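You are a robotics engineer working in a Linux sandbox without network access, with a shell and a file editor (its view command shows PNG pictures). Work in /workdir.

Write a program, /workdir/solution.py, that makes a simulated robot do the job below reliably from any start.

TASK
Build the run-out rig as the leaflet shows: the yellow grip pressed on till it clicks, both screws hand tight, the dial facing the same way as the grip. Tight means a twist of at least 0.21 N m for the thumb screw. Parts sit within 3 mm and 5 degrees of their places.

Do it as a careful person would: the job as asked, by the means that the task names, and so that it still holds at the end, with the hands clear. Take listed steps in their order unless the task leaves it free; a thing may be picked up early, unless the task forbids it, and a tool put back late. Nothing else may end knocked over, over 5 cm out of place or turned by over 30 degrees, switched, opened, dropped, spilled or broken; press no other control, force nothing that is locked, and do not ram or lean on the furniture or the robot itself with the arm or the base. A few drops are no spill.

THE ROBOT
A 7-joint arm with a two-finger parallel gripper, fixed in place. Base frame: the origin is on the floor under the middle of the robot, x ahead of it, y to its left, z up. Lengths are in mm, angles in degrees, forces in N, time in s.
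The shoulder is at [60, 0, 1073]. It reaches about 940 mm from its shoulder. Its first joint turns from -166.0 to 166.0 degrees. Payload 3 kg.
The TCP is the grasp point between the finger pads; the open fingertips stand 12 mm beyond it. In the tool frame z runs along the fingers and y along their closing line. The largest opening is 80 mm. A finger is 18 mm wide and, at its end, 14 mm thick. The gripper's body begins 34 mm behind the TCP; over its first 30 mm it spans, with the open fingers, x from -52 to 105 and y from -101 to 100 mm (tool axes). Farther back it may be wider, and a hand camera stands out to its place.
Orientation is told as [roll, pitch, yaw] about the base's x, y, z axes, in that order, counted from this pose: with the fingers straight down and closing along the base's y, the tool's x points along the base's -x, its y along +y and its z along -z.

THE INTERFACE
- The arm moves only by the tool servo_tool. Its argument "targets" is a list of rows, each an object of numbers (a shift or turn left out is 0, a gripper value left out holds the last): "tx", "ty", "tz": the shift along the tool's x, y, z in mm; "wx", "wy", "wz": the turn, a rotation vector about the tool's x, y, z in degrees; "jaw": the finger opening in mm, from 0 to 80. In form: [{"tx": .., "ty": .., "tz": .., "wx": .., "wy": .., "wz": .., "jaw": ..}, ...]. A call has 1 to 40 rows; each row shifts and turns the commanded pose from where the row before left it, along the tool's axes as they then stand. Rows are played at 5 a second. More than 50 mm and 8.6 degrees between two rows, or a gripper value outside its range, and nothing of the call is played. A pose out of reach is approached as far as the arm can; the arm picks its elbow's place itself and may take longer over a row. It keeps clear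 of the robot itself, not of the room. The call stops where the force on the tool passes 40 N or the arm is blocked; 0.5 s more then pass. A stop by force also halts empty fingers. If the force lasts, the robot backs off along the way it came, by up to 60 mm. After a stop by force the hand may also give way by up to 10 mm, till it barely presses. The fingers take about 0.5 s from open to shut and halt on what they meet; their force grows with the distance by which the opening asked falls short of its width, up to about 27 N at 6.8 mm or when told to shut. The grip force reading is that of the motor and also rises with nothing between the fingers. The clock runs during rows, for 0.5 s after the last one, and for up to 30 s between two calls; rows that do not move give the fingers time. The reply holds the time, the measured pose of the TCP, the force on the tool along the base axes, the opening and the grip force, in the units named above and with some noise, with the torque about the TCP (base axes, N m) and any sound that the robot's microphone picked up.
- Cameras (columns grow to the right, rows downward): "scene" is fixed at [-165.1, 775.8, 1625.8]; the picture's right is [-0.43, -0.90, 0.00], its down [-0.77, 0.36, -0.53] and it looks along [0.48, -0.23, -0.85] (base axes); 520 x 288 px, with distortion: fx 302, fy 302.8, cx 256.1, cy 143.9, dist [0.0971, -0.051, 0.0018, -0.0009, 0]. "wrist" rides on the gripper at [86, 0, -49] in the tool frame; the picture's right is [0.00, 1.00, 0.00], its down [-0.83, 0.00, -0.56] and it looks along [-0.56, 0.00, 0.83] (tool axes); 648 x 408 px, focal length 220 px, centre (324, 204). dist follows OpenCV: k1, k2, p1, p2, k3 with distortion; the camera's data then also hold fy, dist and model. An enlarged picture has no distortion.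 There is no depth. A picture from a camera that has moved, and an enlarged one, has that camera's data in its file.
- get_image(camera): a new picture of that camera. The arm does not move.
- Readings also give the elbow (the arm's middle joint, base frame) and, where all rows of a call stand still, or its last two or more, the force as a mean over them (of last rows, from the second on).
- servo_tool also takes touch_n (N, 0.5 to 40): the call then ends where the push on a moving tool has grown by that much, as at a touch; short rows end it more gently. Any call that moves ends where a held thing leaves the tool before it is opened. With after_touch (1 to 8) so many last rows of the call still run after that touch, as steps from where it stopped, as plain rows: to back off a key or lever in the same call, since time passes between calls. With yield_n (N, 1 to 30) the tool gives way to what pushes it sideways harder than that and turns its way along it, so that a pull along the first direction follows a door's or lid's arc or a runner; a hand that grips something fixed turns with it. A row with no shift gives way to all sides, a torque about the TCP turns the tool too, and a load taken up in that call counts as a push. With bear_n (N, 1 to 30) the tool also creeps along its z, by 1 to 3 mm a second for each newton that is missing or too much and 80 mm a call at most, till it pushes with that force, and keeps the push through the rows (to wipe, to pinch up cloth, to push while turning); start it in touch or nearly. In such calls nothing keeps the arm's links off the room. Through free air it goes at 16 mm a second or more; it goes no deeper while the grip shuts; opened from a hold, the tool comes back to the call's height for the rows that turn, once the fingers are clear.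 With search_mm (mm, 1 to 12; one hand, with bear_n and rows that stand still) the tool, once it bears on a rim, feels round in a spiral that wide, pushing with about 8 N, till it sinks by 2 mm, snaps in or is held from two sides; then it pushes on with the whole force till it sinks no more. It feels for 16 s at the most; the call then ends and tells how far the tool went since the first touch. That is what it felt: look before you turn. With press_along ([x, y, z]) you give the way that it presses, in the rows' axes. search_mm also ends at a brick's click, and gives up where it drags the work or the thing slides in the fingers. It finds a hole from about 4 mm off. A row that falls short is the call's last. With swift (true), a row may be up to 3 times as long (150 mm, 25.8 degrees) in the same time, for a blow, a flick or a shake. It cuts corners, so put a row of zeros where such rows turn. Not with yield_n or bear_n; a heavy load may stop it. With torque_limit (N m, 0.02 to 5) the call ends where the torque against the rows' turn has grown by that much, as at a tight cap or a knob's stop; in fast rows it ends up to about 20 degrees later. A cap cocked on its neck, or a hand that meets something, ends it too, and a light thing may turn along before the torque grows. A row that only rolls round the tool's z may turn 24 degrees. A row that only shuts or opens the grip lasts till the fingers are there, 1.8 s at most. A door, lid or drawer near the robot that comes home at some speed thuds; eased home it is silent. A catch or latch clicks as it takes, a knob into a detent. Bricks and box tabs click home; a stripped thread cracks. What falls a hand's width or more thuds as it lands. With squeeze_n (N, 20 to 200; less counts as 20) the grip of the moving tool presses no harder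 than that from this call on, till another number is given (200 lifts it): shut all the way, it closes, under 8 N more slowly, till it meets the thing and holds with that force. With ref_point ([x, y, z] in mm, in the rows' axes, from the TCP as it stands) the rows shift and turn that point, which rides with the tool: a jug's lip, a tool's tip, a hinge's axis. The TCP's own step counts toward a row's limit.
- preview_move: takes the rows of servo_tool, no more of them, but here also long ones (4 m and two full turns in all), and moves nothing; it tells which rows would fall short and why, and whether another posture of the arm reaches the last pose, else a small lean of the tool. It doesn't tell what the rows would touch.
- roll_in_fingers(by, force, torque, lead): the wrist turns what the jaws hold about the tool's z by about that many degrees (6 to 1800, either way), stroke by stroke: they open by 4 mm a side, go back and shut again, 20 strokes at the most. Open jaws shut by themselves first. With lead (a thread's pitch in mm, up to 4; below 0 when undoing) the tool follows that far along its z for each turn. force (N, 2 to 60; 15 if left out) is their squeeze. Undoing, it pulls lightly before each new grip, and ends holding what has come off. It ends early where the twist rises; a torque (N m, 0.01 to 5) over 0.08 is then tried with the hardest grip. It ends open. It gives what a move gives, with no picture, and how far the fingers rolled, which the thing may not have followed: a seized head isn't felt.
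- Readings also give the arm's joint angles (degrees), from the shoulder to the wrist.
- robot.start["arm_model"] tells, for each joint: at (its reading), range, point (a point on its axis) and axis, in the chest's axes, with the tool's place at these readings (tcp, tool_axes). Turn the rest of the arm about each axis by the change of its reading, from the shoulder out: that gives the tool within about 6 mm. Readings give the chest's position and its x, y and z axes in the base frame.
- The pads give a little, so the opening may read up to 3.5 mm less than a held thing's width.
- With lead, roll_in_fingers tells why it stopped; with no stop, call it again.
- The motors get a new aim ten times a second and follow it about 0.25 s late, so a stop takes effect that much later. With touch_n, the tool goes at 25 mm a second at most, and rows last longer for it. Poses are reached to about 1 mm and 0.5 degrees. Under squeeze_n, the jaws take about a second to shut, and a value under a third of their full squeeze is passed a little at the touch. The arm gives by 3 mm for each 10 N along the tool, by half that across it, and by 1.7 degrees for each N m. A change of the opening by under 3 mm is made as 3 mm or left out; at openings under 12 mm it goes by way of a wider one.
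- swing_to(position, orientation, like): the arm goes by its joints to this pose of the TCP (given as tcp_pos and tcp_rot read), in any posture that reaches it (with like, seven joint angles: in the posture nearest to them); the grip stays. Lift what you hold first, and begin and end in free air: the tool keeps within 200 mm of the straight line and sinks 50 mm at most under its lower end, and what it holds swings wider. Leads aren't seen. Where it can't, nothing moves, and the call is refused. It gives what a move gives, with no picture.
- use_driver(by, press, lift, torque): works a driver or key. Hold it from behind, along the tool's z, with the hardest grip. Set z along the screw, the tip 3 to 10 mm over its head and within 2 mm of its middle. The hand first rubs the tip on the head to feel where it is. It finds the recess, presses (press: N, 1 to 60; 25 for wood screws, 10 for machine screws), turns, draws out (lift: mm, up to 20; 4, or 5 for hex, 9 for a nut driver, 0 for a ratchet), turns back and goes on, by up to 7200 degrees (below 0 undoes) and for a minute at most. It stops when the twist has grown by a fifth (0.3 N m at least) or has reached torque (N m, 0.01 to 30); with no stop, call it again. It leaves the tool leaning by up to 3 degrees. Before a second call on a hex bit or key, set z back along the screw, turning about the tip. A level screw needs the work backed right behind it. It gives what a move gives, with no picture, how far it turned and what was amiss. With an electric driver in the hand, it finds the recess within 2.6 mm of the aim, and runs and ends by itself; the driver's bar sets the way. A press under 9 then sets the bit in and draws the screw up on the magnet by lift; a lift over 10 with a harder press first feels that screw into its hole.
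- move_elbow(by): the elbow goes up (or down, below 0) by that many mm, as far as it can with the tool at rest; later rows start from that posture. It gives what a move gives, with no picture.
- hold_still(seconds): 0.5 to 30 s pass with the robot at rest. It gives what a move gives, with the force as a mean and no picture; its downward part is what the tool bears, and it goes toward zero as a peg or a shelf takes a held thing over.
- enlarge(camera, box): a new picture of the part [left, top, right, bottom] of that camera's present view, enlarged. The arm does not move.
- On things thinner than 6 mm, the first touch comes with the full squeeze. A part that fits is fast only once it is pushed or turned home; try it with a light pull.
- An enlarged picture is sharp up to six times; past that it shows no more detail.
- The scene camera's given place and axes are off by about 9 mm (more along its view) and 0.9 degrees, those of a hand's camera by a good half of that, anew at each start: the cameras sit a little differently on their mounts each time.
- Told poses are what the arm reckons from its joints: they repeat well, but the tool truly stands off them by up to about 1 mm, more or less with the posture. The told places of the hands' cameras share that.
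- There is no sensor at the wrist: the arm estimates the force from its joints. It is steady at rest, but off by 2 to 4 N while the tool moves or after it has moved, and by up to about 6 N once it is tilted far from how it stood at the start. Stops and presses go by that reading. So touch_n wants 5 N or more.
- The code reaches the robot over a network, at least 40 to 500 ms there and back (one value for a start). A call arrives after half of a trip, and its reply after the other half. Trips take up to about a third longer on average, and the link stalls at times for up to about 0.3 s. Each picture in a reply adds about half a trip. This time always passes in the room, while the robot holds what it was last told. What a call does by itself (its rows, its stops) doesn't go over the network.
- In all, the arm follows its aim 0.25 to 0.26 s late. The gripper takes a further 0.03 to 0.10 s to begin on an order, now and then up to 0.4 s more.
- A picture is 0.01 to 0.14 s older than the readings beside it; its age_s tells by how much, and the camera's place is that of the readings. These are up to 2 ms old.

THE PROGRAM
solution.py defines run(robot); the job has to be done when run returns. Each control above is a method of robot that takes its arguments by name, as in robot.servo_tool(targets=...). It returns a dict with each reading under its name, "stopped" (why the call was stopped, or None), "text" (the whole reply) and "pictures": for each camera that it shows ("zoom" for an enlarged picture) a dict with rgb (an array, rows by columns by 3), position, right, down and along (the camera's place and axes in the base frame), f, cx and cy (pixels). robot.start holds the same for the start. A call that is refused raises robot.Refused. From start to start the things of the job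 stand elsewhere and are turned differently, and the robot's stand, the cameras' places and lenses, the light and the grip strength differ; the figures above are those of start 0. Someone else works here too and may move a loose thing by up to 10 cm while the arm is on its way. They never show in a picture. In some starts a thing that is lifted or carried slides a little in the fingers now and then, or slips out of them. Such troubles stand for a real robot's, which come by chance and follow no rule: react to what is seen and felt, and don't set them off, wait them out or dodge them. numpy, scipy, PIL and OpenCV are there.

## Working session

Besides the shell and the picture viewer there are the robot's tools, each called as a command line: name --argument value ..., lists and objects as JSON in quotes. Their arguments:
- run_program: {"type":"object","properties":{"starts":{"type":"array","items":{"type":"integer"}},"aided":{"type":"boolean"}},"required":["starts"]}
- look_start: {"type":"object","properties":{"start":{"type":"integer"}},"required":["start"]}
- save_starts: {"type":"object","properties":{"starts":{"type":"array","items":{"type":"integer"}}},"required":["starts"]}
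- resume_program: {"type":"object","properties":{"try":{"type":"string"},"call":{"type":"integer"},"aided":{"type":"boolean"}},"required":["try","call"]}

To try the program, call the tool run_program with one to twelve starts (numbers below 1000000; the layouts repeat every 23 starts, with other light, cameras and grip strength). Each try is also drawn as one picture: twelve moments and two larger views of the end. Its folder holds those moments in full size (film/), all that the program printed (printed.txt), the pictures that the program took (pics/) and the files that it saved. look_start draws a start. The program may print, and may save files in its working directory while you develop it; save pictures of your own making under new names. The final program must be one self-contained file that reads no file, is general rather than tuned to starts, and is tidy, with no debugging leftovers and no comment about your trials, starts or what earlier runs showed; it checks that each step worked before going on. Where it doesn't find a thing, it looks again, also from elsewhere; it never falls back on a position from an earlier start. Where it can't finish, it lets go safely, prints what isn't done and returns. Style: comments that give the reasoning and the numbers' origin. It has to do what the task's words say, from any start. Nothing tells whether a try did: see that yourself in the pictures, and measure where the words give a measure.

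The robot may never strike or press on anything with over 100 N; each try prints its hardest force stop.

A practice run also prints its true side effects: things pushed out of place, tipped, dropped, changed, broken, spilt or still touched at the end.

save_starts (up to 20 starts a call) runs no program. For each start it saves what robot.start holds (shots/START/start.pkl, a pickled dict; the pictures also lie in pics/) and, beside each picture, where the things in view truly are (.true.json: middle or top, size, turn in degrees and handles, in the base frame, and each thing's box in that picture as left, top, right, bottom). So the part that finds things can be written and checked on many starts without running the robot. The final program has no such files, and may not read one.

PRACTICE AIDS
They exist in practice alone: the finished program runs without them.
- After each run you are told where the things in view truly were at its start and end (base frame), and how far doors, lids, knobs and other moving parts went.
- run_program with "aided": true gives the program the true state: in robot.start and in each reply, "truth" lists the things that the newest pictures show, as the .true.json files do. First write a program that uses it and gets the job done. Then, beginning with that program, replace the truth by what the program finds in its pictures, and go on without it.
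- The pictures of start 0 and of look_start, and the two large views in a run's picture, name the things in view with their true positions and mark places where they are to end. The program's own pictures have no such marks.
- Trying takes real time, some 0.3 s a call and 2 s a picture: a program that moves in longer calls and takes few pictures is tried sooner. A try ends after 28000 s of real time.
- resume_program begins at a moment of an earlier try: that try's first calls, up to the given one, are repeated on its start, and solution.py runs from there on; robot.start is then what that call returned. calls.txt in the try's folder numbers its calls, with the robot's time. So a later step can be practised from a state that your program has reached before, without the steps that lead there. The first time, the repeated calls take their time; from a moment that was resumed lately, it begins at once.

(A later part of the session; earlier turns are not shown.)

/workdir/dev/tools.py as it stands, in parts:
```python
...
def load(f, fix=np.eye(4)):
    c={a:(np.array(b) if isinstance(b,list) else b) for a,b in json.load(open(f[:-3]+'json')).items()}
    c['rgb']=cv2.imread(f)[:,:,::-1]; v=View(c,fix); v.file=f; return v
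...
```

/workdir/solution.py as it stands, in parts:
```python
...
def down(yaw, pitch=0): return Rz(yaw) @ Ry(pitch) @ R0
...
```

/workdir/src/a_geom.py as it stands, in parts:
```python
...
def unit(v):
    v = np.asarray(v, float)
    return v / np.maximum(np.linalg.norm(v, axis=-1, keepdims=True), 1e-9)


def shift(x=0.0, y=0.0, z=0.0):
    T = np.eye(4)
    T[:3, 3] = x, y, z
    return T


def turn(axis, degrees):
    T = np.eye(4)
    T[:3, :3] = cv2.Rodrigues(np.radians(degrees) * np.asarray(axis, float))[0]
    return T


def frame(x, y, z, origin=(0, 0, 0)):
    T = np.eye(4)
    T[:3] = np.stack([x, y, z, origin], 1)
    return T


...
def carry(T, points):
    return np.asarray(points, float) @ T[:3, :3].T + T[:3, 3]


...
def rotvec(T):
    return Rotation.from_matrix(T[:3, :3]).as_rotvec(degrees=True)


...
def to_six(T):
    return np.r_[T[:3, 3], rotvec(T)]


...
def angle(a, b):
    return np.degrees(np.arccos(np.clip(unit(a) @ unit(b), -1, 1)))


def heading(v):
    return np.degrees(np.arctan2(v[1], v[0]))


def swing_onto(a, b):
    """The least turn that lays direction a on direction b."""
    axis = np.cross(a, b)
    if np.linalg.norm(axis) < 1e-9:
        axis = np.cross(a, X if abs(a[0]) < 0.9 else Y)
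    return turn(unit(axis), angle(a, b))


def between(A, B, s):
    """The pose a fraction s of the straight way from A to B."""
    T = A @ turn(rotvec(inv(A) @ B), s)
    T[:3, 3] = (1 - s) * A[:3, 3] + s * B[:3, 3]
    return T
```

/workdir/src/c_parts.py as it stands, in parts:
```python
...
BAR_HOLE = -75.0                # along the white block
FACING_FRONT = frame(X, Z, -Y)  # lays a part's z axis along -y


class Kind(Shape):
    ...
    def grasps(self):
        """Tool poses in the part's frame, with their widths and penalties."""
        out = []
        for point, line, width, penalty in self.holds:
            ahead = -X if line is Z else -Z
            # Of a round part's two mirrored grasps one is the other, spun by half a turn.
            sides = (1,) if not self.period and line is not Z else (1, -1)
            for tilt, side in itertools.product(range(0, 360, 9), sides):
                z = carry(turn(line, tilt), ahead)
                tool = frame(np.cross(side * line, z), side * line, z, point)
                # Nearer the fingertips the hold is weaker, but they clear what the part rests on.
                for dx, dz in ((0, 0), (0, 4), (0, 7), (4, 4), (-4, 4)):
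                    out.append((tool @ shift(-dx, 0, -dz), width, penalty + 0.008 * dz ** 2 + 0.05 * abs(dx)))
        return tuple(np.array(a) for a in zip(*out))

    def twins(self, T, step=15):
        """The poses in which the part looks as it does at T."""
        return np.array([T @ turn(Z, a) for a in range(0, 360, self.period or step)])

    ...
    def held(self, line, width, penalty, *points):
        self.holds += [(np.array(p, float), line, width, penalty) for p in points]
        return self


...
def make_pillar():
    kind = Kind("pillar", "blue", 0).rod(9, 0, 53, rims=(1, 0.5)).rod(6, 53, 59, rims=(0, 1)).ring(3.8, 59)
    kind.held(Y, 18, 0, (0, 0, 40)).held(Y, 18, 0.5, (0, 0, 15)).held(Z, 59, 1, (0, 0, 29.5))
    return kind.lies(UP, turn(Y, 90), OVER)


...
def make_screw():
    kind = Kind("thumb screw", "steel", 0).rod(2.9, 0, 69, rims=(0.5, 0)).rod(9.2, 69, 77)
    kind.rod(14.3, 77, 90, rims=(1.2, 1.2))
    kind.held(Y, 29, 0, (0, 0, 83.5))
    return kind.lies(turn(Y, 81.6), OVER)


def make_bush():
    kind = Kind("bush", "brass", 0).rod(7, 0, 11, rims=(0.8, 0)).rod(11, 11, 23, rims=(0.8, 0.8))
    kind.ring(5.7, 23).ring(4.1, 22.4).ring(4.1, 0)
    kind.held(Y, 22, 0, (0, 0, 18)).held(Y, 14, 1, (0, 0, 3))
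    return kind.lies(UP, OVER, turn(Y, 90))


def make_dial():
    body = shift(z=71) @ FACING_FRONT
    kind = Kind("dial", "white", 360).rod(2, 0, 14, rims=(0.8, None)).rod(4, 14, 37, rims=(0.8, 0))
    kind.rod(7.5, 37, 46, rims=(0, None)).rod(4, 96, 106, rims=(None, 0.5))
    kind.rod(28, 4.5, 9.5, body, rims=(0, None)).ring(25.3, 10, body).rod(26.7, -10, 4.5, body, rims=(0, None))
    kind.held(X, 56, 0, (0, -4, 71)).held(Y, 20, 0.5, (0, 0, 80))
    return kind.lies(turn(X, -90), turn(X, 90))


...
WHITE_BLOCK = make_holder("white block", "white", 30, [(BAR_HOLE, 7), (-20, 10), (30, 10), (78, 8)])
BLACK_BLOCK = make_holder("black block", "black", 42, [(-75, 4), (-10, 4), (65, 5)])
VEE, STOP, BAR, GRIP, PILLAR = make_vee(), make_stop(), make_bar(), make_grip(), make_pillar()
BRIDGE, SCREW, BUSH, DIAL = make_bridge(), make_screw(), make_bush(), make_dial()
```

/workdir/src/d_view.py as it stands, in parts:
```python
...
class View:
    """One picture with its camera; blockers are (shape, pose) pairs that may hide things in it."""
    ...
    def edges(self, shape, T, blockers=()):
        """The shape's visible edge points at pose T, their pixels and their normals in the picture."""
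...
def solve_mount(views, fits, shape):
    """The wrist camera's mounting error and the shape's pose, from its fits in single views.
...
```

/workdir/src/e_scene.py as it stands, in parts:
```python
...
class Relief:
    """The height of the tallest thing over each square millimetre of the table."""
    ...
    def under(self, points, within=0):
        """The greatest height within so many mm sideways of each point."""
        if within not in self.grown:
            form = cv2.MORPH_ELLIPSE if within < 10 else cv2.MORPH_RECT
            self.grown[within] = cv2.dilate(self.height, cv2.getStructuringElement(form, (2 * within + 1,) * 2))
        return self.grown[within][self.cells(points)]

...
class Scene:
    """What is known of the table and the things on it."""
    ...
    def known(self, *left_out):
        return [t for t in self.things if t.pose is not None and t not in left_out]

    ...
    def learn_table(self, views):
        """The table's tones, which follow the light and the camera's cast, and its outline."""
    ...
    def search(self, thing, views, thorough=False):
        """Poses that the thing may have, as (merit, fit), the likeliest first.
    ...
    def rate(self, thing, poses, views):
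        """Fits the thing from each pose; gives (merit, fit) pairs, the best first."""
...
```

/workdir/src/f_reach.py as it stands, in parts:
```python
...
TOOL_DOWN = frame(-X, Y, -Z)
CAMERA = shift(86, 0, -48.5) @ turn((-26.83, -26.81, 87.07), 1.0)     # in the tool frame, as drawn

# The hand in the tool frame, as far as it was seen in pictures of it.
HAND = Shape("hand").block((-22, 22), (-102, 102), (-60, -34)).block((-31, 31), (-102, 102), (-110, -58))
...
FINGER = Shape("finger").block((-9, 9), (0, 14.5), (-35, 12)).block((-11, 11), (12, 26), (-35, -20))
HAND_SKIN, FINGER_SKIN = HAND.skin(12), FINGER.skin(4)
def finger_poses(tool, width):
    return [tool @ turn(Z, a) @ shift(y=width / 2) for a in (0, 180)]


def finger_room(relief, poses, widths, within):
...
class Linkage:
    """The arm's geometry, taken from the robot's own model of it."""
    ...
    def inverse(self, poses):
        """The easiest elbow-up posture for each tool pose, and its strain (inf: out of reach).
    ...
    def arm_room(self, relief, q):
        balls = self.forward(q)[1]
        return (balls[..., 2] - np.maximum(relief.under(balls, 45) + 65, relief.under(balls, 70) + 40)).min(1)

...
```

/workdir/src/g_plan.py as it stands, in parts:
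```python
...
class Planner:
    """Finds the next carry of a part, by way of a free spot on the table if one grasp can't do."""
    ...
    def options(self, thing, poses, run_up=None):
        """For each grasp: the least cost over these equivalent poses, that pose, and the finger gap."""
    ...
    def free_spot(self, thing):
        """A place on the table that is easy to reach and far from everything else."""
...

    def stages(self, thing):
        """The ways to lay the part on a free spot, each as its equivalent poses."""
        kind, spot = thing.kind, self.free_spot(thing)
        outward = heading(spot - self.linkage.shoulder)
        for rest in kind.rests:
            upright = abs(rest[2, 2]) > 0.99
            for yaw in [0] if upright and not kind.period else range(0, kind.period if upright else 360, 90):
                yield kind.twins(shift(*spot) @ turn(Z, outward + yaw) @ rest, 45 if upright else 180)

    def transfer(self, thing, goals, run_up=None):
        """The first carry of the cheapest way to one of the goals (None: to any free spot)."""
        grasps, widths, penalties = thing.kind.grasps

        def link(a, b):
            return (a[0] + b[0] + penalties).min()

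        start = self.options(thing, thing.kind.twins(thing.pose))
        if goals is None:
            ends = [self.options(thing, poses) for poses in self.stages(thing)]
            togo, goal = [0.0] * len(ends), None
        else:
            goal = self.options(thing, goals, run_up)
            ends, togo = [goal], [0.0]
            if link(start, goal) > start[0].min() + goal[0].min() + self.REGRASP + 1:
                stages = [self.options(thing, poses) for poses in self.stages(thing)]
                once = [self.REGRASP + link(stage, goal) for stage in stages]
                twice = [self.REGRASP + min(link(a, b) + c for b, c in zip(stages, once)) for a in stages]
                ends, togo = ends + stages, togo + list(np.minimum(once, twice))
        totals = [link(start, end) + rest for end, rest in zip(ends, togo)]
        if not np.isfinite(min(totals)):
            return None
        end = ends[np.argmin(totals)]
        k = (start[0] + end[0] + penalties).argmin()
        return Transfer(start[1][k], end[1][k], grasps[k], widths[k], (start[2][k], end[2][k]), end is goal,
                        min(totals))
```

View /workdir/pics/m.png

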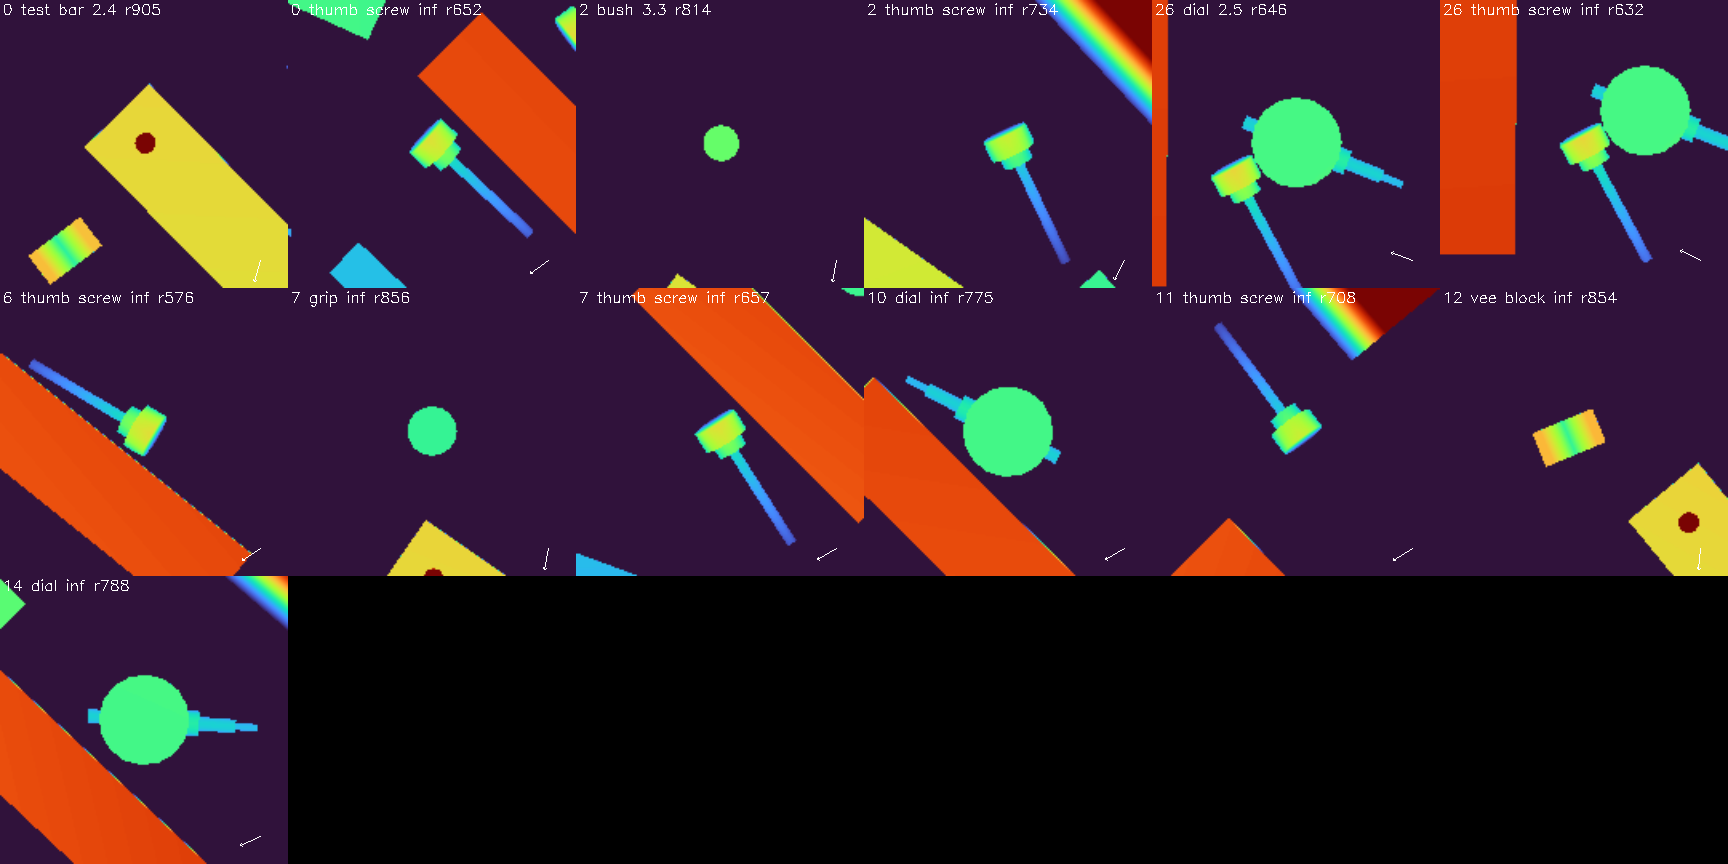

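```bash
cd /workdir && python3 - <<'E'
s=open('src/c_parts.py').read()
s=s.replace("kind.held(Y, 29, 0, (0, 0, 83.5))","kind.held(Y, 29, 0, (0, 0, 83.5)).held(Y, 6, SPARE, (0, 0, 55)).held(Z, 21, SPARE, (9, 0, 79.5), (-9, 0, 79.5))")
s=s.replace("kind.held(X, 56, 0, (0, -4, 71)).held(Y, 20, 0.5, (0, 0, 80))","""kind.held(X, 56, 0, (0, -4, 71)).held(Y, 20, 0.5, (0, 0, 80))
    for slant in (-50, -25, 25, 50):
        kind.held(carry(turn(Y, slant), X), 56, SPARE, (0, -4, 71))""")
s=s.replace(".held(Z, 59, 1, (0, 0, 29.5))",".held(Z, 59, SPARE, (0, 0, 29.5))").replace(".held(Y, 14, 1, (0, 0, 3))",".held(Y, 14, SPARE, (0, 0, 3))").replace(".held(Y, 18, 0.5, (0, 0, 15))",".held(Y, 18, SPARE, (0, 0, 15))")
s=s.replace("FACING_FRONT = frame(X, Z, -Y)  # lays a part's z axis along -y\n","FACING_FRONT = frame(X, Z, -Y)  # lays a part's z axis along -y\nSPARE = 1.0                     # penalty of a hold that serves to move a part but not to fit it\n")
s=s.replace("ahead = -X if line is Z else -Z","ahead = unit(np.cross(line, X if line is Y else Y))")
open('src/c_parts.py','w').write(s)
s=open('src/g_plan.py').read()
a=s.index("    def stages("); b=s.index("    def transfer(")
s=s[:a]+'''    def stages(self, thing):
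        """The ways to lay the part on a free spot, each as its equivalent poses."""
        kind, spot = thing.kind, self.free_spot(thing)
        places = [shift(*spot) @ turn(Z, heading(spot - self.linkage.shoulder))]
        if kind in (GRIP, BUSH):    # these are so low that the hand can turn them only on a raised place
            places += [self.scene.all(block)[0].pose @ shift(x, 0, height)
                       for block, x, height in ((BLACK_BLOCK, -42, 42), (BLACK_BLOCK, 28, 42), (WHITE_BLOCK, -49, 30))]
        for place, rest in itertools.product(places, kind.rests):
            upright = abs(rest[2, 2]) > 0.99
            for yaw in [0] if upright and not kind.period else range(0, kind.period if upright else 360, 90):
                yield kind.twins(place @ turn(Z, yaw) @ rest, 45 if upright else 180)

'''+s[b:]
s=s.replace('''            goal = self.options(thing, goals, run_up)
''','''            goal = self.options(thing, goals, run_up)
            goal[0][penalties >= SPARE] = np.inf
            if thing.kind in (SCREW, DIAL):     # the camera has to see their long tips from the side
                goal[0][unit((grasps @ CAMERA)[:, :3, 3])[:, 2] > np.cos(np.radians(25))] = np.inf
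''')
open('src/g_plan.py','w').write(s)
E
export OMP_NUM_THREADS=1; python3 /tmp/plan.py 0 1 2 4 5 6 7 8 10 > /tmp/o1 & python3 /tmp/plan.py 9 16 3 11 12 13 14 15 17 > /tmp/o2; wait; cat /tmp/o1 /tmp/o2 | sed 's/\(vee \|end \|pill\|brid\|bush\) [0-9]*>[0-9]*([01]\.[0-9])|//g'
```

```text
0 15 test 72>18(7.2)|grip 36>54(5.8) 18>18(0.4)|thum 17>8(12.6) 46>36(1.6)|thum 19>63(3.8)|dial 45>45(3.4)
1 17 test 63>27(2.0)|grip 45>45(7.9) 0>0(2.5)|thum 9>8(5.5) 46>36(1.5)|thum 8>8(7.0) 37>45(1.5)|dial 0>0(6.6) 36>54(2.8)
2 20 vee  0>0(3.7)|test 63>27(2.0)|grip 36>54(5.5) 1>0(0.1)|thum 8>8(7.1) 46>36(1.6)|thum 0>1(5.9) 46>36(1.5)|bush 18>17(3.7) 1>0(0.4)|dial 18>72(3.9)
4 12 test 63>27(3.9)|grip 0>1(6.3) 53>36(2.9)|thum 10>72(3.5)|thum 37>45(1.4)|dial 18>72(2.6)
5 7 test 63>27(4.2)|grip 27>63(3.1)|thum 19>63(3.4)|thum 10>72(2.7)|dial 18>72(2.2)
6 8 test 72>18(3.7)|grip 18>72(2.8)|thum 9>8(13.1) 37>45(1.6)|thum 19>63(2.8)|dial 27>63(2.3)
7 10 test 63>27(2.7)|grip 27>63(4.3)|thum 18>63(2.5)|thum 9>8(12.1) 28>54(1.5)|dial 0>0(6.8) 27>63(1.8)
8 15 test 64>27(2.4)|grip 45>44(5.3) 8>9(0.1)|thum 10>72(3.1)|thum 17>17(5.4) 37>45(1.5)|dial 36>54(2.2)
10 14 test 72>18(3.9)|thum 27>54(2.9)|thum 37>45(1.5)|dial 0>0(7.5) 27>63(2.2)
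32 17 test 63>27(2.3)|grip 45>45(5.3) 1>0(0.1)|pill 18>72(5.4)|thum 19>63(2.7)|thum 10>72(4.4)|dial 0>0(5.3) 45>45(2.2)
16 7 test 63>27(2.5)|grip 45>45(2.1)|thum 28>54(1.6)|thum 9>72(3.3)|dial 18>72(3.2)
26 13 end  0>0(2.4)|test 63>27(2.1)|grip 45>45(4.5)|thum 1>1(7.3) 37>45(1.5)|thum 10>72(3.4)|dial 18>72(3.2)
11 7 test 63>27(2.2)|grip 45>45(2.2)|thum 8>8(12.0) 37>45(1.5)|thum 37>45(1.4)|dial 27>63(3.6)
12 13 vee  NONE|test 63>27(4.3)|grip 45>45(5.3) 1>0(0.2)|thum 10>72(3.3)|thum 8>8(4.6) 37>45(1.5)|dial 45>45(2.1)
13 17 test 63>27(2.7)|grip 27>63(5.1)|thum 37>45(1.4)|thum 28>54(2.4)|dial 0>0(6.3) 18>72(2.3)
14 15 test 63>27(2.3)|thum 17>17(5.3) 46>36(1.5)|thum 27>54(1.6)|dial 0>0(6.4) 36>54(2.2)
15 10 test 72>18(2.2)|grip NONE|thum 8>8(4.9) 37>45(1.5)|thum 10>72(2.2)|dial 0>0(5.5) 36>54(2.1)
17 7 test 63>27(2.7)|grip 45>45(3.2)|thum 19>63(2.7)|thum 19>63(3.3)|dial 18>72(3.8)
```

```bash
cd /workdir && cp /tmp/det.py dev/det.py && cp /tmp/plan.py dev/plan.py && mkdir -p dev/scenes && cp /tmp/scene_*.pkl dev/scenes/
cat > src/h_arm.py <<'E'


# ---------------------------------------------------------------- moving and looking

class Setback(Exception):
    """A step went wrong in a way that a fresh look and another attempt may mend."""


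class Arm:
    """The robot's controls in terms of poses."""

    def __init__(self, robot):
        self.robot, self.linkage = robot, Linkage(robot.start)
        self.mount_fix = np.eye(4)
        self.load = None        # (kind, its pose in the tool frame) while a part is held
        self.aim = None
        self.read(robot.start)

    def read(self, reply, aim=None):
        """Takes in a reply. Rows count from the commanded pose, so that is kept while the arm follows it."""
        self.reply, self.width = reply, reply["width"]
        self.joints, self.force = np.array(reply["joint angles"], float), np.array(reply["force"], float)
        self.pose = shift(*reply["tcp_pos"])
        self.pose[:3, :3] = Rotation.from_euler("xyz", reply["tcp_rot"], degrees=True).as_matrix() @ TOOL_DOWN[:3, :3]
        self.aim = self.pose
        if aim is not None and not reply["stopped"]:
            lag = to_six(inv(aim) @ self.pose)
            if np.linalg.norm(lag[:3]) < 5 and np.linalg.norm(lag[3:]) < 2:
                self.aim = aim
        return reply["stopped"]

    def move(self, *poses, step=45.0, jaw=None, rest=0, **options):
        """Goes straight from pose to pose at step mm a row; gives the reason if it was stopped."""
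        path = [self.aim]
        for pose in poses:
            first, d = path[-1], to_six(inv(path[-1]) @ pose)
            n = int(max(np.linalg.norm(d[:3]) / step, np.linalg.norm(d[3:]) / min(8, 1 + step / 3))) + 1
            path += [between(first, pose, (k + 1) / n) for k in range(n)]
        path += [path[-1]] * rest
        rows = [dict(zip(("tx", "ty", "tz", "wx", "wy", "wz"), to_six(inv(a) @ b).tolist()))
                for a, b in zip(path, path[1:])]
        if jaw is not None:
            rows[0]["jaw"] = float(np.clip(jaw, 0, 80))
        for k in range(0, len(rows), 40):
            stopped = self.read(self.robot.servo_tool(targets=rows[k:k + 40], **options), path[min(k + 40, len(rows))])
            if stopped:
                return stopped
        return None

    def jaws(self, width):
        return self.read(self.robot.servo_tool(targets=[{"jaw": float(np.clip(width, 0, 80))}]), self.aim)

    def polar(self, T, q7):
        """A pose as reach, bearing, height, lean (two numbers) and spin, unwound as the last joint is."""
        out = T[:3, 3] - self.linkage.shoulder
        local = turn(Z, -heading(out)) @ T
        lean = swing_onto(-Z, local[:3, 2])
        spin = heading((inv(lean @ TOOL_DOWN) @ local)[:3, 0])
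        return np.r_[np.hypot(*out[:2]), heading(out), T[2, 3], rotvec(lean)[:2], q7 + (spin - q7 + 180) % 360 - 180]

    def unpolar(self, p):
        return (shift(*self.linkage.shoulder[:2]) @ turn(Z, p[1]) @ shift(p[0], 0, p[2]) @ turn((p[3], p[4], 0), 1.0)
                @ TOOL_DOWN @ turn(Z, p[5]))

    def route(self, goal, q7, relief):
        """A way to the goal: straight up, round the shoulder high enough over everything, straight down."""
        first, last = self.polar(self.aim, self.joints[6]), self.polar(goal, q7)
        span = np.abs(last - first) * (1, np.radians(max(first[0], last[0])), 1, 5.5, 5.5, 5.5)
        s = np.linspace(0, 1, int(np.linalg.norm(span) / 40) + 3)[:, None]
        skin = [HAND_SKIN, *(carry(T, FINGER_SKIN) for T in finger_poses(np.eye(4), self.width))]
        skin = np.vstack(skin + ([carry(self.load[1], self.load[0].skin(6))] if self.load else []))
        routes = []
        for inward in (0, 70, 140, 220, 300):
            track = first + s * (last - first)
            track[:, 0] -= np.minimum(inward * np.sin(np.pi * s[:, 0]) ** 0.7, np.maximum(track[:, 0] - 330, 0))
            poses = np.array([self.unpolar(p) for p in track])
            # The rows cut corners and a load may hang askew, hence 25 mm all round.
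            need = np.maximum(25 - relief.room(poses, skin, 25), 0)
            need = np.maximum(need, 30 - self.linkage.arm_room(relief, self.linkage.inverse(poses)[0]))
            need = np.max([need, np.r_[need[1:], 0], np.r_[0, need[:-1]]], 0)
            need[[0, -1]] = np.minimum(need[[0, -1]], 150)
            poses[:, 2, 3] += np.minimum(np.maximum.accumulate(need), np.maximum.accumulate(need[::-1])[::-1])
            beyond = np.isinf(self.linkage.inverse(poses)[1]).sum()
            routes.append((300 * beyond + need.max() + 0.5 * inward, poses))
            if not beyond and need.max() < 60:
                break
        return min(routes, key=lambda r: r[0])[1]

    def travel(self, goal, relief):
        """Goes through free air to a pose, in the posture that was planned for it."""
        (q,), _ = self.linkage.inverse(goal[None])
        for attempt in range(2):
            stopped = self.move(*self.route(goal, q[6], relief), goal)
            if stopped and (self.load or attempt):
                raise Setback(f"stopped on the way ({stopped})")
            off = to_six(inv(goal) @ self.pose)
            if np.linalg.norm(off[:3]) < 5 and np.linalg.norm(off[3:]) < 2:
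                return
            if not stopped:
                break
        angles = Rotation.from_matrix((goal @ TOOL_DOWN)[:3, :3]).as_euler("xyz", degrees=True)
        try:
            self.read(self.robot.swing_to(position=goal[:3, 3].tolist(), orientation=angles.tolist(), like=q.tolist()),
                      goal)
        except self.robot.Refused as refusal:
            raise Setback(f"out of reach ({refusal})")

    def picture(self, box):
        """An enlarged picture of a part of the wrist camera's view."""
        picture = self.robot.enlarge(camera="wrist", box=[int(round(b)) for b in box])["pictures"]["zoom"]
        view = View(picture, self.mount_fix, [(FINGER, T) for T in finger_poses(self.pose, self.width)])
        view.told[:3, 3] = self.pose[:3, 3] + view.told[:3, :3] @ -inv(CAMERA)[:3, 3]
        view.pose, view.tool = view.told @ self.mount_fix, self.pose
        return view

    def close_up(self, points, margin=12.0):
        """The most enlarged picture that holds these points, with a margin in mm."""
        p = carry(inv(self.pose @ CAMERA @ self.mount_fix), points)
        depth = np.maximum(p[:, 2:], 30)
        low, high = (((p[:, :2] + side * margin) / depth * 220 + FRAME / 2) for side in (-1, 1))
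        low, high = np.clip(low.min(0), 0, FRAME), np.clip(high.max(0), 0, FRAME)
        half = FRAME / 2 * np.clip(((high - low) / FRAME).max(), 1 / 5, 1)
        middle = np.clip((low + high) / 2, half, FRAME - half)
        return self.picture([*(middle - half), *(middle + half)])
E
python3 - <<'E'
s=open('/workdir/src/f_reach.py').read()
s=s.replace("# The hand in the tool frame,","FRAME = np.array([648.0, 408.0])                                      # its picture's size\n\n# The hand in the tool frame,")
s=s.replace("in the tool frame, as drawn\n\nFRAME","in the tool frame, as drawn\nFRAME")
open('/workdir/src/f_reach.py','w').write(s)
E
cat > src/i_find.py <<'E'


# ---------------------------------------------------------------- keeping track of the things

class Lookout:
    """Finds the things with the wrist camera and keeps the scene up to date."""

    def __init__(self, arm, scene):
        self.arm, self.scene = arm, scene
        self.views = []

    def relief(self, *left_out):
        return Relief(self.scene.known(*left_out))

    def sweep(self, bearings, pitch, reach):
        """Pictures of the table from 430 mm above it, where the hand passes over all that stands on it."""
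        camera = self.arm.robot.start["pictures"]["scene"]
        work = camera["position"] + camera["along"] * (TABLE - camera["position"][2]) / camera["along"][2]
        shoulder, views = self.arm.linkage.shoulder, []
        for bearing in heading(work - shoulder) + np.array(bearings):
            eye = shift(*shoulder[:2]) @ turn(Z, bearing) @ shift(reach, 0, TABLE + 430)
            self.arm.travel(eye @ turn(Y, pitch) @ TOOL_DOWN @ shift(*-CAMERA[:3, 3]), self.relief())
            views.append(self.arm.picture([110, 0, 538, 270]))      # the part that the fingers leave free
        return views

    def survey(self, wide=False):
        """Pictures of the work area, which is where the fixed camera looks."""
        if wide:
            return self.sweep((70, 25, -25, -70), 18, 340) + self.sweep((-70, -35, -10, 10, 35, 70), 4, 640)
        return self.sweep((38, 0, -38), 16, 380) + self.sweep((-42, -21, 0, 21, 42), 8, 610)

    def vantage(self, points, distance, earlier=(), left_out=()):
        """Goes to a pose from which the points are seen well, and otherwise than in earlier views."""
        middle, relief = points.mean(0), self.relief()
        poses = np.array([shift(*middle) @ turn(Z, yaw) @ turn(Y, pitch) @ TOOL_DOWN @ CAMERA @ shift(z=-far) @ inv(CAMERA)
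                          for yaw in range(0, 360, 15) for pitch in (-20, 0, 20) for far in distance * np.array([1, 1.3, 1.7, 2.3])])
        eyes = (poses @ CAMERA)[:, :3, 3]
        q, strain = self.arm.linkage.inverse(poses)
        room = np.min([relief.room(poses, HAND_SKIN, 25), self.arm.linkage.arm_room(relief, q),
                       finger_room(relief, poses, self.arm.width, 25)], 0)
        rays = eyes[:, None, None] + np.linspace(0, 0.8, 30)[:, None, None] * (points[::1 + len(points) // 12] - eyes[:, None, None])
        hidden = (rays[..., 2] < self.relief(*left_out).under(rays)).any(1).mean(1)
        cost = (np.where(room > 20, 0.5 * strain, np.inf) + 6 * hidden + 2 * np.linalg.norm(eyes - middle, axis=1) / distance
                + np.abs(q[:, 6] - self.arm.joints[6]) / 150 + 6 * (1 + poses[:, 2, 2]))
        for view in earlier:
            cost += 6 * np.clip(unit(eyes - middle) @ unit(view.eye - middle) - 0.7, 0, 1) / 0.3
        if np.isinf(cost.min()):
            raise Setback("no place to look from")
        self.arm.travel(poses[cost.argmin()], relief)

    def calibrate(self):
        """Finds how the wrist camera sits on its mount, from pictures of the base plate from all round."""
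        base, views, fits = self.scene.all(BASE)[0], [], []
        for attempt in range(8):
            self.vantage(carry(base.pose, BASE.bulk), 210, views, [base])
            view = self.arm.close_up(carry(base.pose, BASE.corners), 25)
            found = self.scene.search(base, [view])
            if found:
                result = fit(BASE, found[0][1].pose, [view], [5, 5, 8, 0.6, 0.6, 2], 4)
                views, fits = ([*views, view], [*fits, result]) if result.support > 0.6 else (views, fits)
            if len(views) == 5:
                break
        if len(views) < 3:
            raise Setback("the base plate is not seen clearly")
        for _ in range(2):
            self.arm.mount_fix, base.pose, _ = solve_mount(views, fits, BASE)
            for view in views + self.views:
                view.pose = view.told @ self.arm.mount_fix
            fits = [fit(BASE, base.pose, [view], [3, 3, 3, 0.6, 0.6, 1], 1.5) for view in views]

    def place(self, thing, views):
        """Searches the views for the thing and notes its pose if it is there."""
        scene, block = self.scene, self.scene.all(WHITE_BLOCK)[0]
        thing.pose, found = None, []
        if thing.kind is BAR and block.pose is not None:
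            found = [(merit + 0.2, f) for merit, f in scene.rate(thing, [block.pose @ shift(BAR_HOLE, 0, 4)], views)]
        for thorough in (False, True):
            if not found or found[0][0] < 1.1:
                found = sorted(found + scene.search(thing, views, thorough), key=lambda f: -f[0])
        if found and found[0][0] > 0.95 and found[0][1].support > 0.45:
            thing.pose = found[0][1].pose
        return thing.pose is not None

    def take_stock(self):
        self.views = self.survey()
        self.scene.learn_table(self.views)
        for thing in self.scene.things[:4]:
            self.place(thing, self.views)
        self.calibrate()
        base = self.scene.all(BASE)[0]
        self.scene.learn_table(self.views)
        for thing in self.scene.things:
            if thing is not base:
                self.place(thing, self.views)
E
cat > dev/build.py <<'E'
# usage: build.py [harness.py] [state.pkl] : concatenates src (+ a practice harness, + a saved state) into solution.py
import glob,sys,base64
s=''.join(open(f).read() for f in sorted(glob.glob('/workdir/src/[a-z]_*.py')))
if len(sys.argv)>1:
    st=base64.b64encode(open(sys.argv[2],'rb').read()).decode() if len(sys.argv)>2 else ''
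    s+=f'\n\nSTATE="{st}"\n'+open('/workdir/dev/log.py').read()+open(sys.argv[1]).read()
compile(s,'solution.py','exec'); open('/workdir/solution.py','w').write(s)
E
cat > dev/log.py <<'E'
import pickle,base64,time
np.set_printoptions(precision=1,suppress=True,linewidth=200)
LOG=open('log.txt','w'); CALLS=[0]
def say(*a): print(f'[{CALLS[0]}]',*a,file=LOG,flush=True)
class Spy:
    def __init__(s,r): s.r=r; s.start=r.start; s.Refused=r.Refused
    def __getattr__(s,n):
        def f(**k):
            CALLS[0]+=1; rep=getattr(s.r,n)(**k)
            if 'tcp_pos' in rep:
                extra=[l for l in rep['text'].split('\n') if not l.split(':')[0] in ('clock','tcp_pos','tcp_rot','force','torque','width','grasp_force','joint angles','elbow','chest position','chest axes') and not l.startswith('joints allow')]
                say('   ',n,len(k.get('targets',[])),{a:(round(b,2) if isinstance(b,float) else b) for a,b in k.items() if a not in('targets','like','position','orientation')},'t',rep['clock'],'p',rep['tcp_pos'],'F',rep['force'],'w',rep['width'],'|'.join(extra)[:300])
            return rep
        return f
_read=Arm.read
def read(s,reply,aim=None):
    r=_read(s,reply,aim)
    if aim is not None:
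        lag=to_six(inv(aim)@s.pose)
        if np.abs(lag[:3]).max()>1.5 or np.abs(lag[3:]).max()>0.7: say('      lag',lag,'q',s.joints.round())
    return r
Arm.read=read
def save(name,arm,scene):
    pickle.dump(dict(fix=arm.mount_fix,tones=scene.tones,outline=scene.outline,things=[(t.pose,t.seat) for t in scene.things],call=CALLS[0]),open(name+'.pkl','wb')); say('SAVED',name)
def restore(arm,scene):
    d=pickle.loads(base64.b64decode(STATE)); arm.mount_fix=d['fix']; scene.tones=d['tones']; scene.outline=d['outline']; CALLS[0]=d['call']
    for t,(p,s) in zip(scene.things,d['things']): t.pose,t.seat=p,s
NPIC=[0]
def show(view,items,tag=''):
    im=cv2.resize(view.rgb[:,:,::-1],None,fx=1.5,fy=1.5,interpolation=cv2.INTER_CUBIC)
    for shape,T in items:
        for u,v in (view.edges(shape,T)[1]+.5)*1.5-.5: cv2.circle(im,(int(round(u*16)),int(round(v*16))),14,(255,0,255),-1,cv2.LINE_AA,4)
    cv2.putText(im,f'{CALLS[0]} {tag}',(4,20),0,.7,(0,255,255),2); cv2.imwrite(f'o{CALLS[0]:03d}.jpg',im)
E
cat > dev/h1.py <<'E'
def run(robot):
    arm=Arm(Spy(robot)); scene=Scene(); look=Lookout(arm,scene)
    look.take_stock(); save('stock',arm,scene)
    print(to_six(arm.mount_fix),arm.reply['clock'])
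    for t in scene.things: print(t.kind.name,None if t.pose is None else t.middle)
E
python3 dev/build.py dev/h1.py
```

```text
(no output)
```

run_program --starts '[5]'

```text
start 5: the program ran to its end; ended at 66 s after 27 calls; force stops 0; side effects: none; picture: runs/012_start5/film.png
truly, at the start (base frame, mm): rig base middle [500.0, 183.0, 754.0], turned 178.0 degrees; vee block middle [510.0, 384.0, 756.0], turned 168.0 degrees; vee block middle [572.0, 341.0, 756.0], turned 80.0 degrees; end stop middle [741.0, 254.0, 759.0], turned 128.0 degrees; test bar middle [722.0, 491.0, 818.0], turned -108.0 degrees; bridge pillar middle [592.0, 468.0, 769.0], turned -16.0 degrees; bridge pillar middle [489.0, 532.0, 769.0], turned -44.0 degrees; gauge bridge middle [450.0, -157.0, 746.0], turned -75.0 degrees; brass bush middle [372.0, 460.0, 751.0], turned 28.0 degrees; dial gauge middle [676.0, 148.0, 750.0], turned -66.0 degrees; turning grip middle [668.0, 233.0, 749.0], turned 168.0 degrees; thumb screw middle [473.0, 13.0, 749.0], turned 28.0 degrees; thumb screw middle [580.0, -278.0, 749.0], turned -97.0 degrees; pillar block middle [700.0, 420.0, 755.0], turned -108.0 degrees
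truly, at the end (base frame, mm): rig base middle [500.0, 183.0, 754.0], turned 178.0 degrees; vee block middle [510.0, 384.0, 756.0], turned 168.0 degrees; vee block middle [572.0, 341.0, 756.0], turned 80.0 degrees; end stop middle [741.0, 254.0, 759.0], turned 128.0 degrees; test bar middle [722.0, 491.0, 818.0], turned -108.0 degrees; bridge pillar middle [592.0, 468.0, 769.0], turned -16.0 degrees; gauge bridge middle [450.0, -157.0, 746.0], turned -75.0 degrees; dial gauge middle [676.0, 148.0, 750.0], turned -66.0 degrees; turning grip middle [668.0, 233.0, 749.0], turned 168.0 degrees; thumb screw middle [473.0, 13.0, 749.0], turned 28.0 degrees; thumb screw middle [580.0, -278.0, 749.0], turned -97.0 degrees; pillar block middle [700.0, 420.0, 755.0], turned -108.0 degrees
[ 1.8 -0.8 -5.8  0.5 -0.2 -0.1] 65.4
leaflet [904.  148.2 872.6]
base [500.3 183.2 754.9]
white block [699.7 421.  756.1]
black block [ 637.6 -114.4  761.8]
bridge [ 450.3 -157.1  745. ]
dial [677.5 149.4 749.4]
end stop [743.1 255.8 758.8]
grip [669.5 234.9 749.1]
bush [372.2 460.1 751.5]
pillar [488.4 533.3 769.7]
pillar [591.8 469.6 770.2]
test bar [722.4 494.1 817.2]
vee block [510.4 385.6 756.4]
vee block [573.3 343.  755.8]
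thumb screw [ 582.  -279.5  748.7]
thumb screw [473.4  13.6 748.5]
```

```bash
cd /workdir && cat > src/j_job.py <<'E'


# ---------------------------------------------------------------- the job

BAR_AXIS = PLATE + 18 + 6 * np.sqrt(2)      # a 12 mm bar in a square notch
BAR_BUTT = STOP_Y - 8
PILLAR_FOOT = PLATE - 6

# The leaflet's steps: part, its pose on the base, and how far it goes in after the first touch.
STEPS = [(VEE, shift(0, VEE_Y[0], PLATE), 9), (VEE, shift(0, VEE_Y[1], PLATE), 9),
         (STOP, shift(0, STOP_Y, PLATE), 9),
         (BAR, shift(0, BAR_BUTT - 1.2, BAR_AXIS) @ FACING_FRONT, 18),
         (GRIP, shift(0, BAR_BUTT - 134, BAR_AXIS) @ FACING_FRONT, 14),
         (PILLAR, shift(POST_X, POST_Y, PILLAR_FOOT), 6), (PILLAR, shift(-POST_X, POST_Y, PILLAR_FOOT), 6),
         (BRIDGE, shift(0, POST_Y, PILLAR_FOOT + 53), 6),
         (SCREW, shift(POST_X, POST_Y, PILLAR_FOOT), 65), (SCREW, shift(-POST_X, POST_Y, PILLAR_FOOT), 65),
         (BUSH, shift(0, POST_Y, PILLAR_FOOT + 54), 11),
         (DIAL, shift(0, POST_Y, PILLAR_FOOT + 40), 37)]


class Job:
    def __init__(self, robot):
        self.arm, self.scene = Arm(robot), Scene()
        self.look, self.planner = Lookout(self.arm, self.scene), Planner(self.arm.linkage, self.scene)
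        self.base = self.scene.all(BASE)[0]

    def pick(self, thing, plan_for):
        """Takes the thing up with the grasp that plan_for chooses; gives that plan."""
        arm, kind = self.arm, thing.kind
        for _ in range(5):
            plan = plan_for()
            if plan is None:
                raise Setback(f"no grasp reaches the {kind.name}")
            hover, relief = shift(z=70) @ plan.start @ plan.grasp, self.look.relief()
            arm.jaws(80 if finger_room(relief, hover[None], 80, 8)[0] > 10 else plan.openings[0])
            arm.travel(hover, relief)
            view = arm.close_up(carry(thing.pose, kind.corners), 25)
            result = fit(kind, plan.start, [view], [3, 3, 0.5, 0.3, 0.3, 5], 3, self.scene.blockers(thing))
            show(view, [(kind, result.pose)], f'pick {result.support:.2f}'); say('pick', kind.name, 'cost', plan.cost, 'tilt', angle(hover[:3,2],-Z), 'final', plan.final, 'open', plan.openings, 'support', result.support, to_six(inv(plan.start) @ result.pose))
            if result.support > 0.5:
                thing.pose = plan.start = result.pose
                break
        tool = plan.start @ plan.grasp
        arm.jaws(plan.openings[0])
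        if arm.move(tool, step=10, touch_n=10):
            raise Setback(f"a finger met something on the way to the {kind.name}")
        arm.jaws(0)
        say('gripped', arm.width, arm.reply['grasp_force'], to_six(inv(tool) @ arm.pose))
        if abs(arm.width - plan.width + 1) > 3.5:
            raise Setback(f"the {kind.name} is not between the fingers")
        held = inv(arm.pose) @ plan.start
        held[1, 3] -= carry(held, kind.holds[0][0] * 0 + plan.grasp[:3, 3])[1]       # the fingers centre it
        arm.load, thing.pose = (kind, held), None
        arm.move(shift(z=45) @ arm.aim, step=8)
        return plan

    def measure_load(self):
        """Measures how the part sits in the fingers."""
        arm, (kind, held) = self.arm, self.arm.load
        view = arm.close_up(carry(arm.pose @ held, kind.corners), 6)
        result = fit(kind, arm.pose @ held, [view], [2, 0.4, 2, 1, 4, 1], 2.5, axes=arm.pose, pivot=arm.pose[:3, 3])
        show(view, [(kind, result.pose)], f'held {result.support:.2f}'); say('held', kind.name, result.support, to_six(inv(arm.pose) @ result.pose @ inv(held)), np.sqrt(np.diag(np.linalg.inv(result.information))).round(2).tolist())
        arm.load = kind, inv(arm.pose) @ result.pose

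    def measure_base(self):
        arm, base = self.arm, self.base
        view = arm.close_up(carry(base.pose, BASE.corners))
        blockers = self.scene.blockers(base) + ([(arm.load[0], arm.pose @ arm.load[1])] if arm.load else [])
        result = fit(BASE, base.pose, [view], [1, 1, 0.4, 0.1, 0.1, 0.5], 2, blockers)
        show(view, [(BASE, result.pose)], f'base {result.support:.2f}'); say('base', result.support, result.count, to_six(inv(base.pose) @ result.pose))
        return result.pose

    def tool_for(self, goal):
        """The tool pose that puts the held part at the goal, with the least turn."""
        kind, held = self.arm.load
        now = self.arm.pose @ held
        if kind.period:
            return goal @ inv(held)
        aligned = swing_onto(now[:3, 2], goal[:3, 2]) @ now
        aligned[:3, 3] = goal[:3, 3]
        return aligned @ inv(held)

    def set_in(self, thing, plan, depth):
        arm, kind = self.arm, thing.kind
        way = self.base.pose[:3, 1] if kind is GRIP and plan.final else -Z
        seat = inv(self.base.pose) @ plan.goal
        arm.travel(shift(*(-(depth + 15) * way + 15 * Z)) @ plan.goal @ inv(arm.load[1]), self.look.relief())
        self.measure_load()
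        goal = self.measure_base() @ seat if plan.final else plan.goal
        tool = self.tool_for(goal)
        arm.move(shift(*(-(depth + 4) * way)) @ tool, step=8, touch_n=10)
        say('before', to_six(inv(shift(*(-(depth + 4) * way)) @ tool) @ arm.pose))
        arm.move(shift(*(1.5 * way)) @ tool, step=2, touch_n=10)
        say('gap', (tool - arm.pose)[:3, 3] @ way, to_six(inv(tool) @ arm.pose))
        thing.pose = goal

    def let_go(self, plan):
        arm = self.arm
        arm.jaws(plan.openings[1])
        arm.load = None
        arm.move(shift(z=70) @ arm.aim, step=12)

    def check(self, thing):
        arm, kind = self.arm, thing.kind
        arm.jaws(80)
        view = arm.close_up(carry(thing.pose, kind.corners), 15)
        result = fit(kind, thing.pose, [view], [2, 2, 2, 3, 3, 3], 2.5, self.scene.blockers(thing))
        show(view, [(kind, result.pose)], f'check {result.support:.2f}'); say('check', result.support, to_six(inv(thing.pose) @ result.pose))

    def step(self, kind, seat, depth):
        thing = next(t for t in self.scene.all(kind) if t.seat is None)
        goals = kind.twins(self.base.pose @ seat)
        run_up = -20 * self.base.pose[:3, 1] if kind is GRIP else None
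        while thing.seat is None:
            plan = self.pick(thing, lambda: self.planner.transfer(thing, goals, run_up))
            self.set_in(thing, plan, depth if plan.final else 0)
            self.let_go(plan)
            self.check(thing)
            if plan.final:
                thing.seat = seat
E
cat > dev/h1.py <<'E'
def run(robot):
    job=Job(Spy(robot)); restore(job.arm,job.scene)
    for k in range(4):
        job.step(*STEPS[k]); save(f'step{k}',job.arm,job.scene)
E
python3 dev/build.py dev/h1.py runs/012_start5/stock.pkl; tail -3 runs/012_start5/calls.txt; tail -3 runs/012_start5/log.txt; grep -c lag runs/012_start5/log.txt
```

```text
25 64.0 s servo_tool
26 65.4 s servo_tool
27 65.5 s enlarge
[26]     servo_tool 4 {} t 65.4 p [437.4, 275.5, 920.4] F [2.5, -0.2, 0.2] w 80.0 
[26]       lag [-1.9 -0.5  0.3  0.1  0.   0.1] q [113.   3. -77. 143.   4.  36.  93.]
[27] SAVED stock
4
```

resume_program --try "012_start5" --call 27

```text
start 5: the program ran to its end; ended at 170 s after 64 calls; force stops 0; side effects: none; picture: runs/013_start5/film.png
truly, at the start (base frame, mm): rig base middle [500.0, 183.0, 754.0], turned 178.0 degrees; vee block middle [510.0, 384.0, 756.0], turned 168.0 degrees; vee block middle [572.0, 341.0, 756.0], turned 80.0 degrees; end stop middle [741.0, 254.0, 759.0], turned 128.0 degrees; test bar middle [722.0, 491.0, 818.0], turned -108.0 degrees; bridge pillar middle [592.0, 468.0, 769.0], turned -16.0 degrees; bridge pillar middle [489.0, 532.0, 769.0], turned -44.0 degrees; gauge bridge middle [450.0, -157.0, 746.0], turned -75.0 degrees; brass bush middle [372.0, 460.0, 751.0], turned 28.0 degrees; dial gauge middle [676.0, 148.0, 750.0], turned -66.0 degrees; turning grip middle [668.0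, 233.0, 749.0], turned 168.0 degrees; thumb screw middle [473.0, 13.0, 749.0], turned 28.0 degrees; thumb screw middle [580.0, -278.0, 749.0], turned -97.0 degrees; pillar block middle [700.0, 420.0, 755.0], turned -108.0 degrees
truly, at the end (base frame, mm): rig base middle [500.0, 183.0, 754.0], turned 178.0 degrees; vee block middle [499.0, 152.0, 776.0], turned 178.0 degrees; vee block middle [502.0, 224.0, 776.0], turned 177.0 degrees; end stop middle [497.0, 122.0, 779.0], turned 178.0 degrees; test bar middle [501.0, 204.0, 786.0], turned -3.0 degrees; gauge bridge middle [450.0, -157.0, 746.0], turned -75.0 degrees; brass bush middle [372.0, 460.0, 751.0], turned 28.0 degrees; dial gauge middle [676.0, 148.0, 750.0], turned -66.0 degrees; turning grip middle [668.0, 233.0, 749.0], turned 168.0 degrees; thumb screw middle [473.0, 13.0, 749.0], turned 28.0 degrees; thumb screw middle [580.0, -278.0, 749.0], turned -97.0 degrees; pillar block middle [699.0, 420.0, 755.0], turned -108.0 degrees; dial block middle [637.0, -115.0, 761.0], turned -90.0 degrees; leaflet middle [902.0, 148.0, 873.0], turned -83.0 degrees
```

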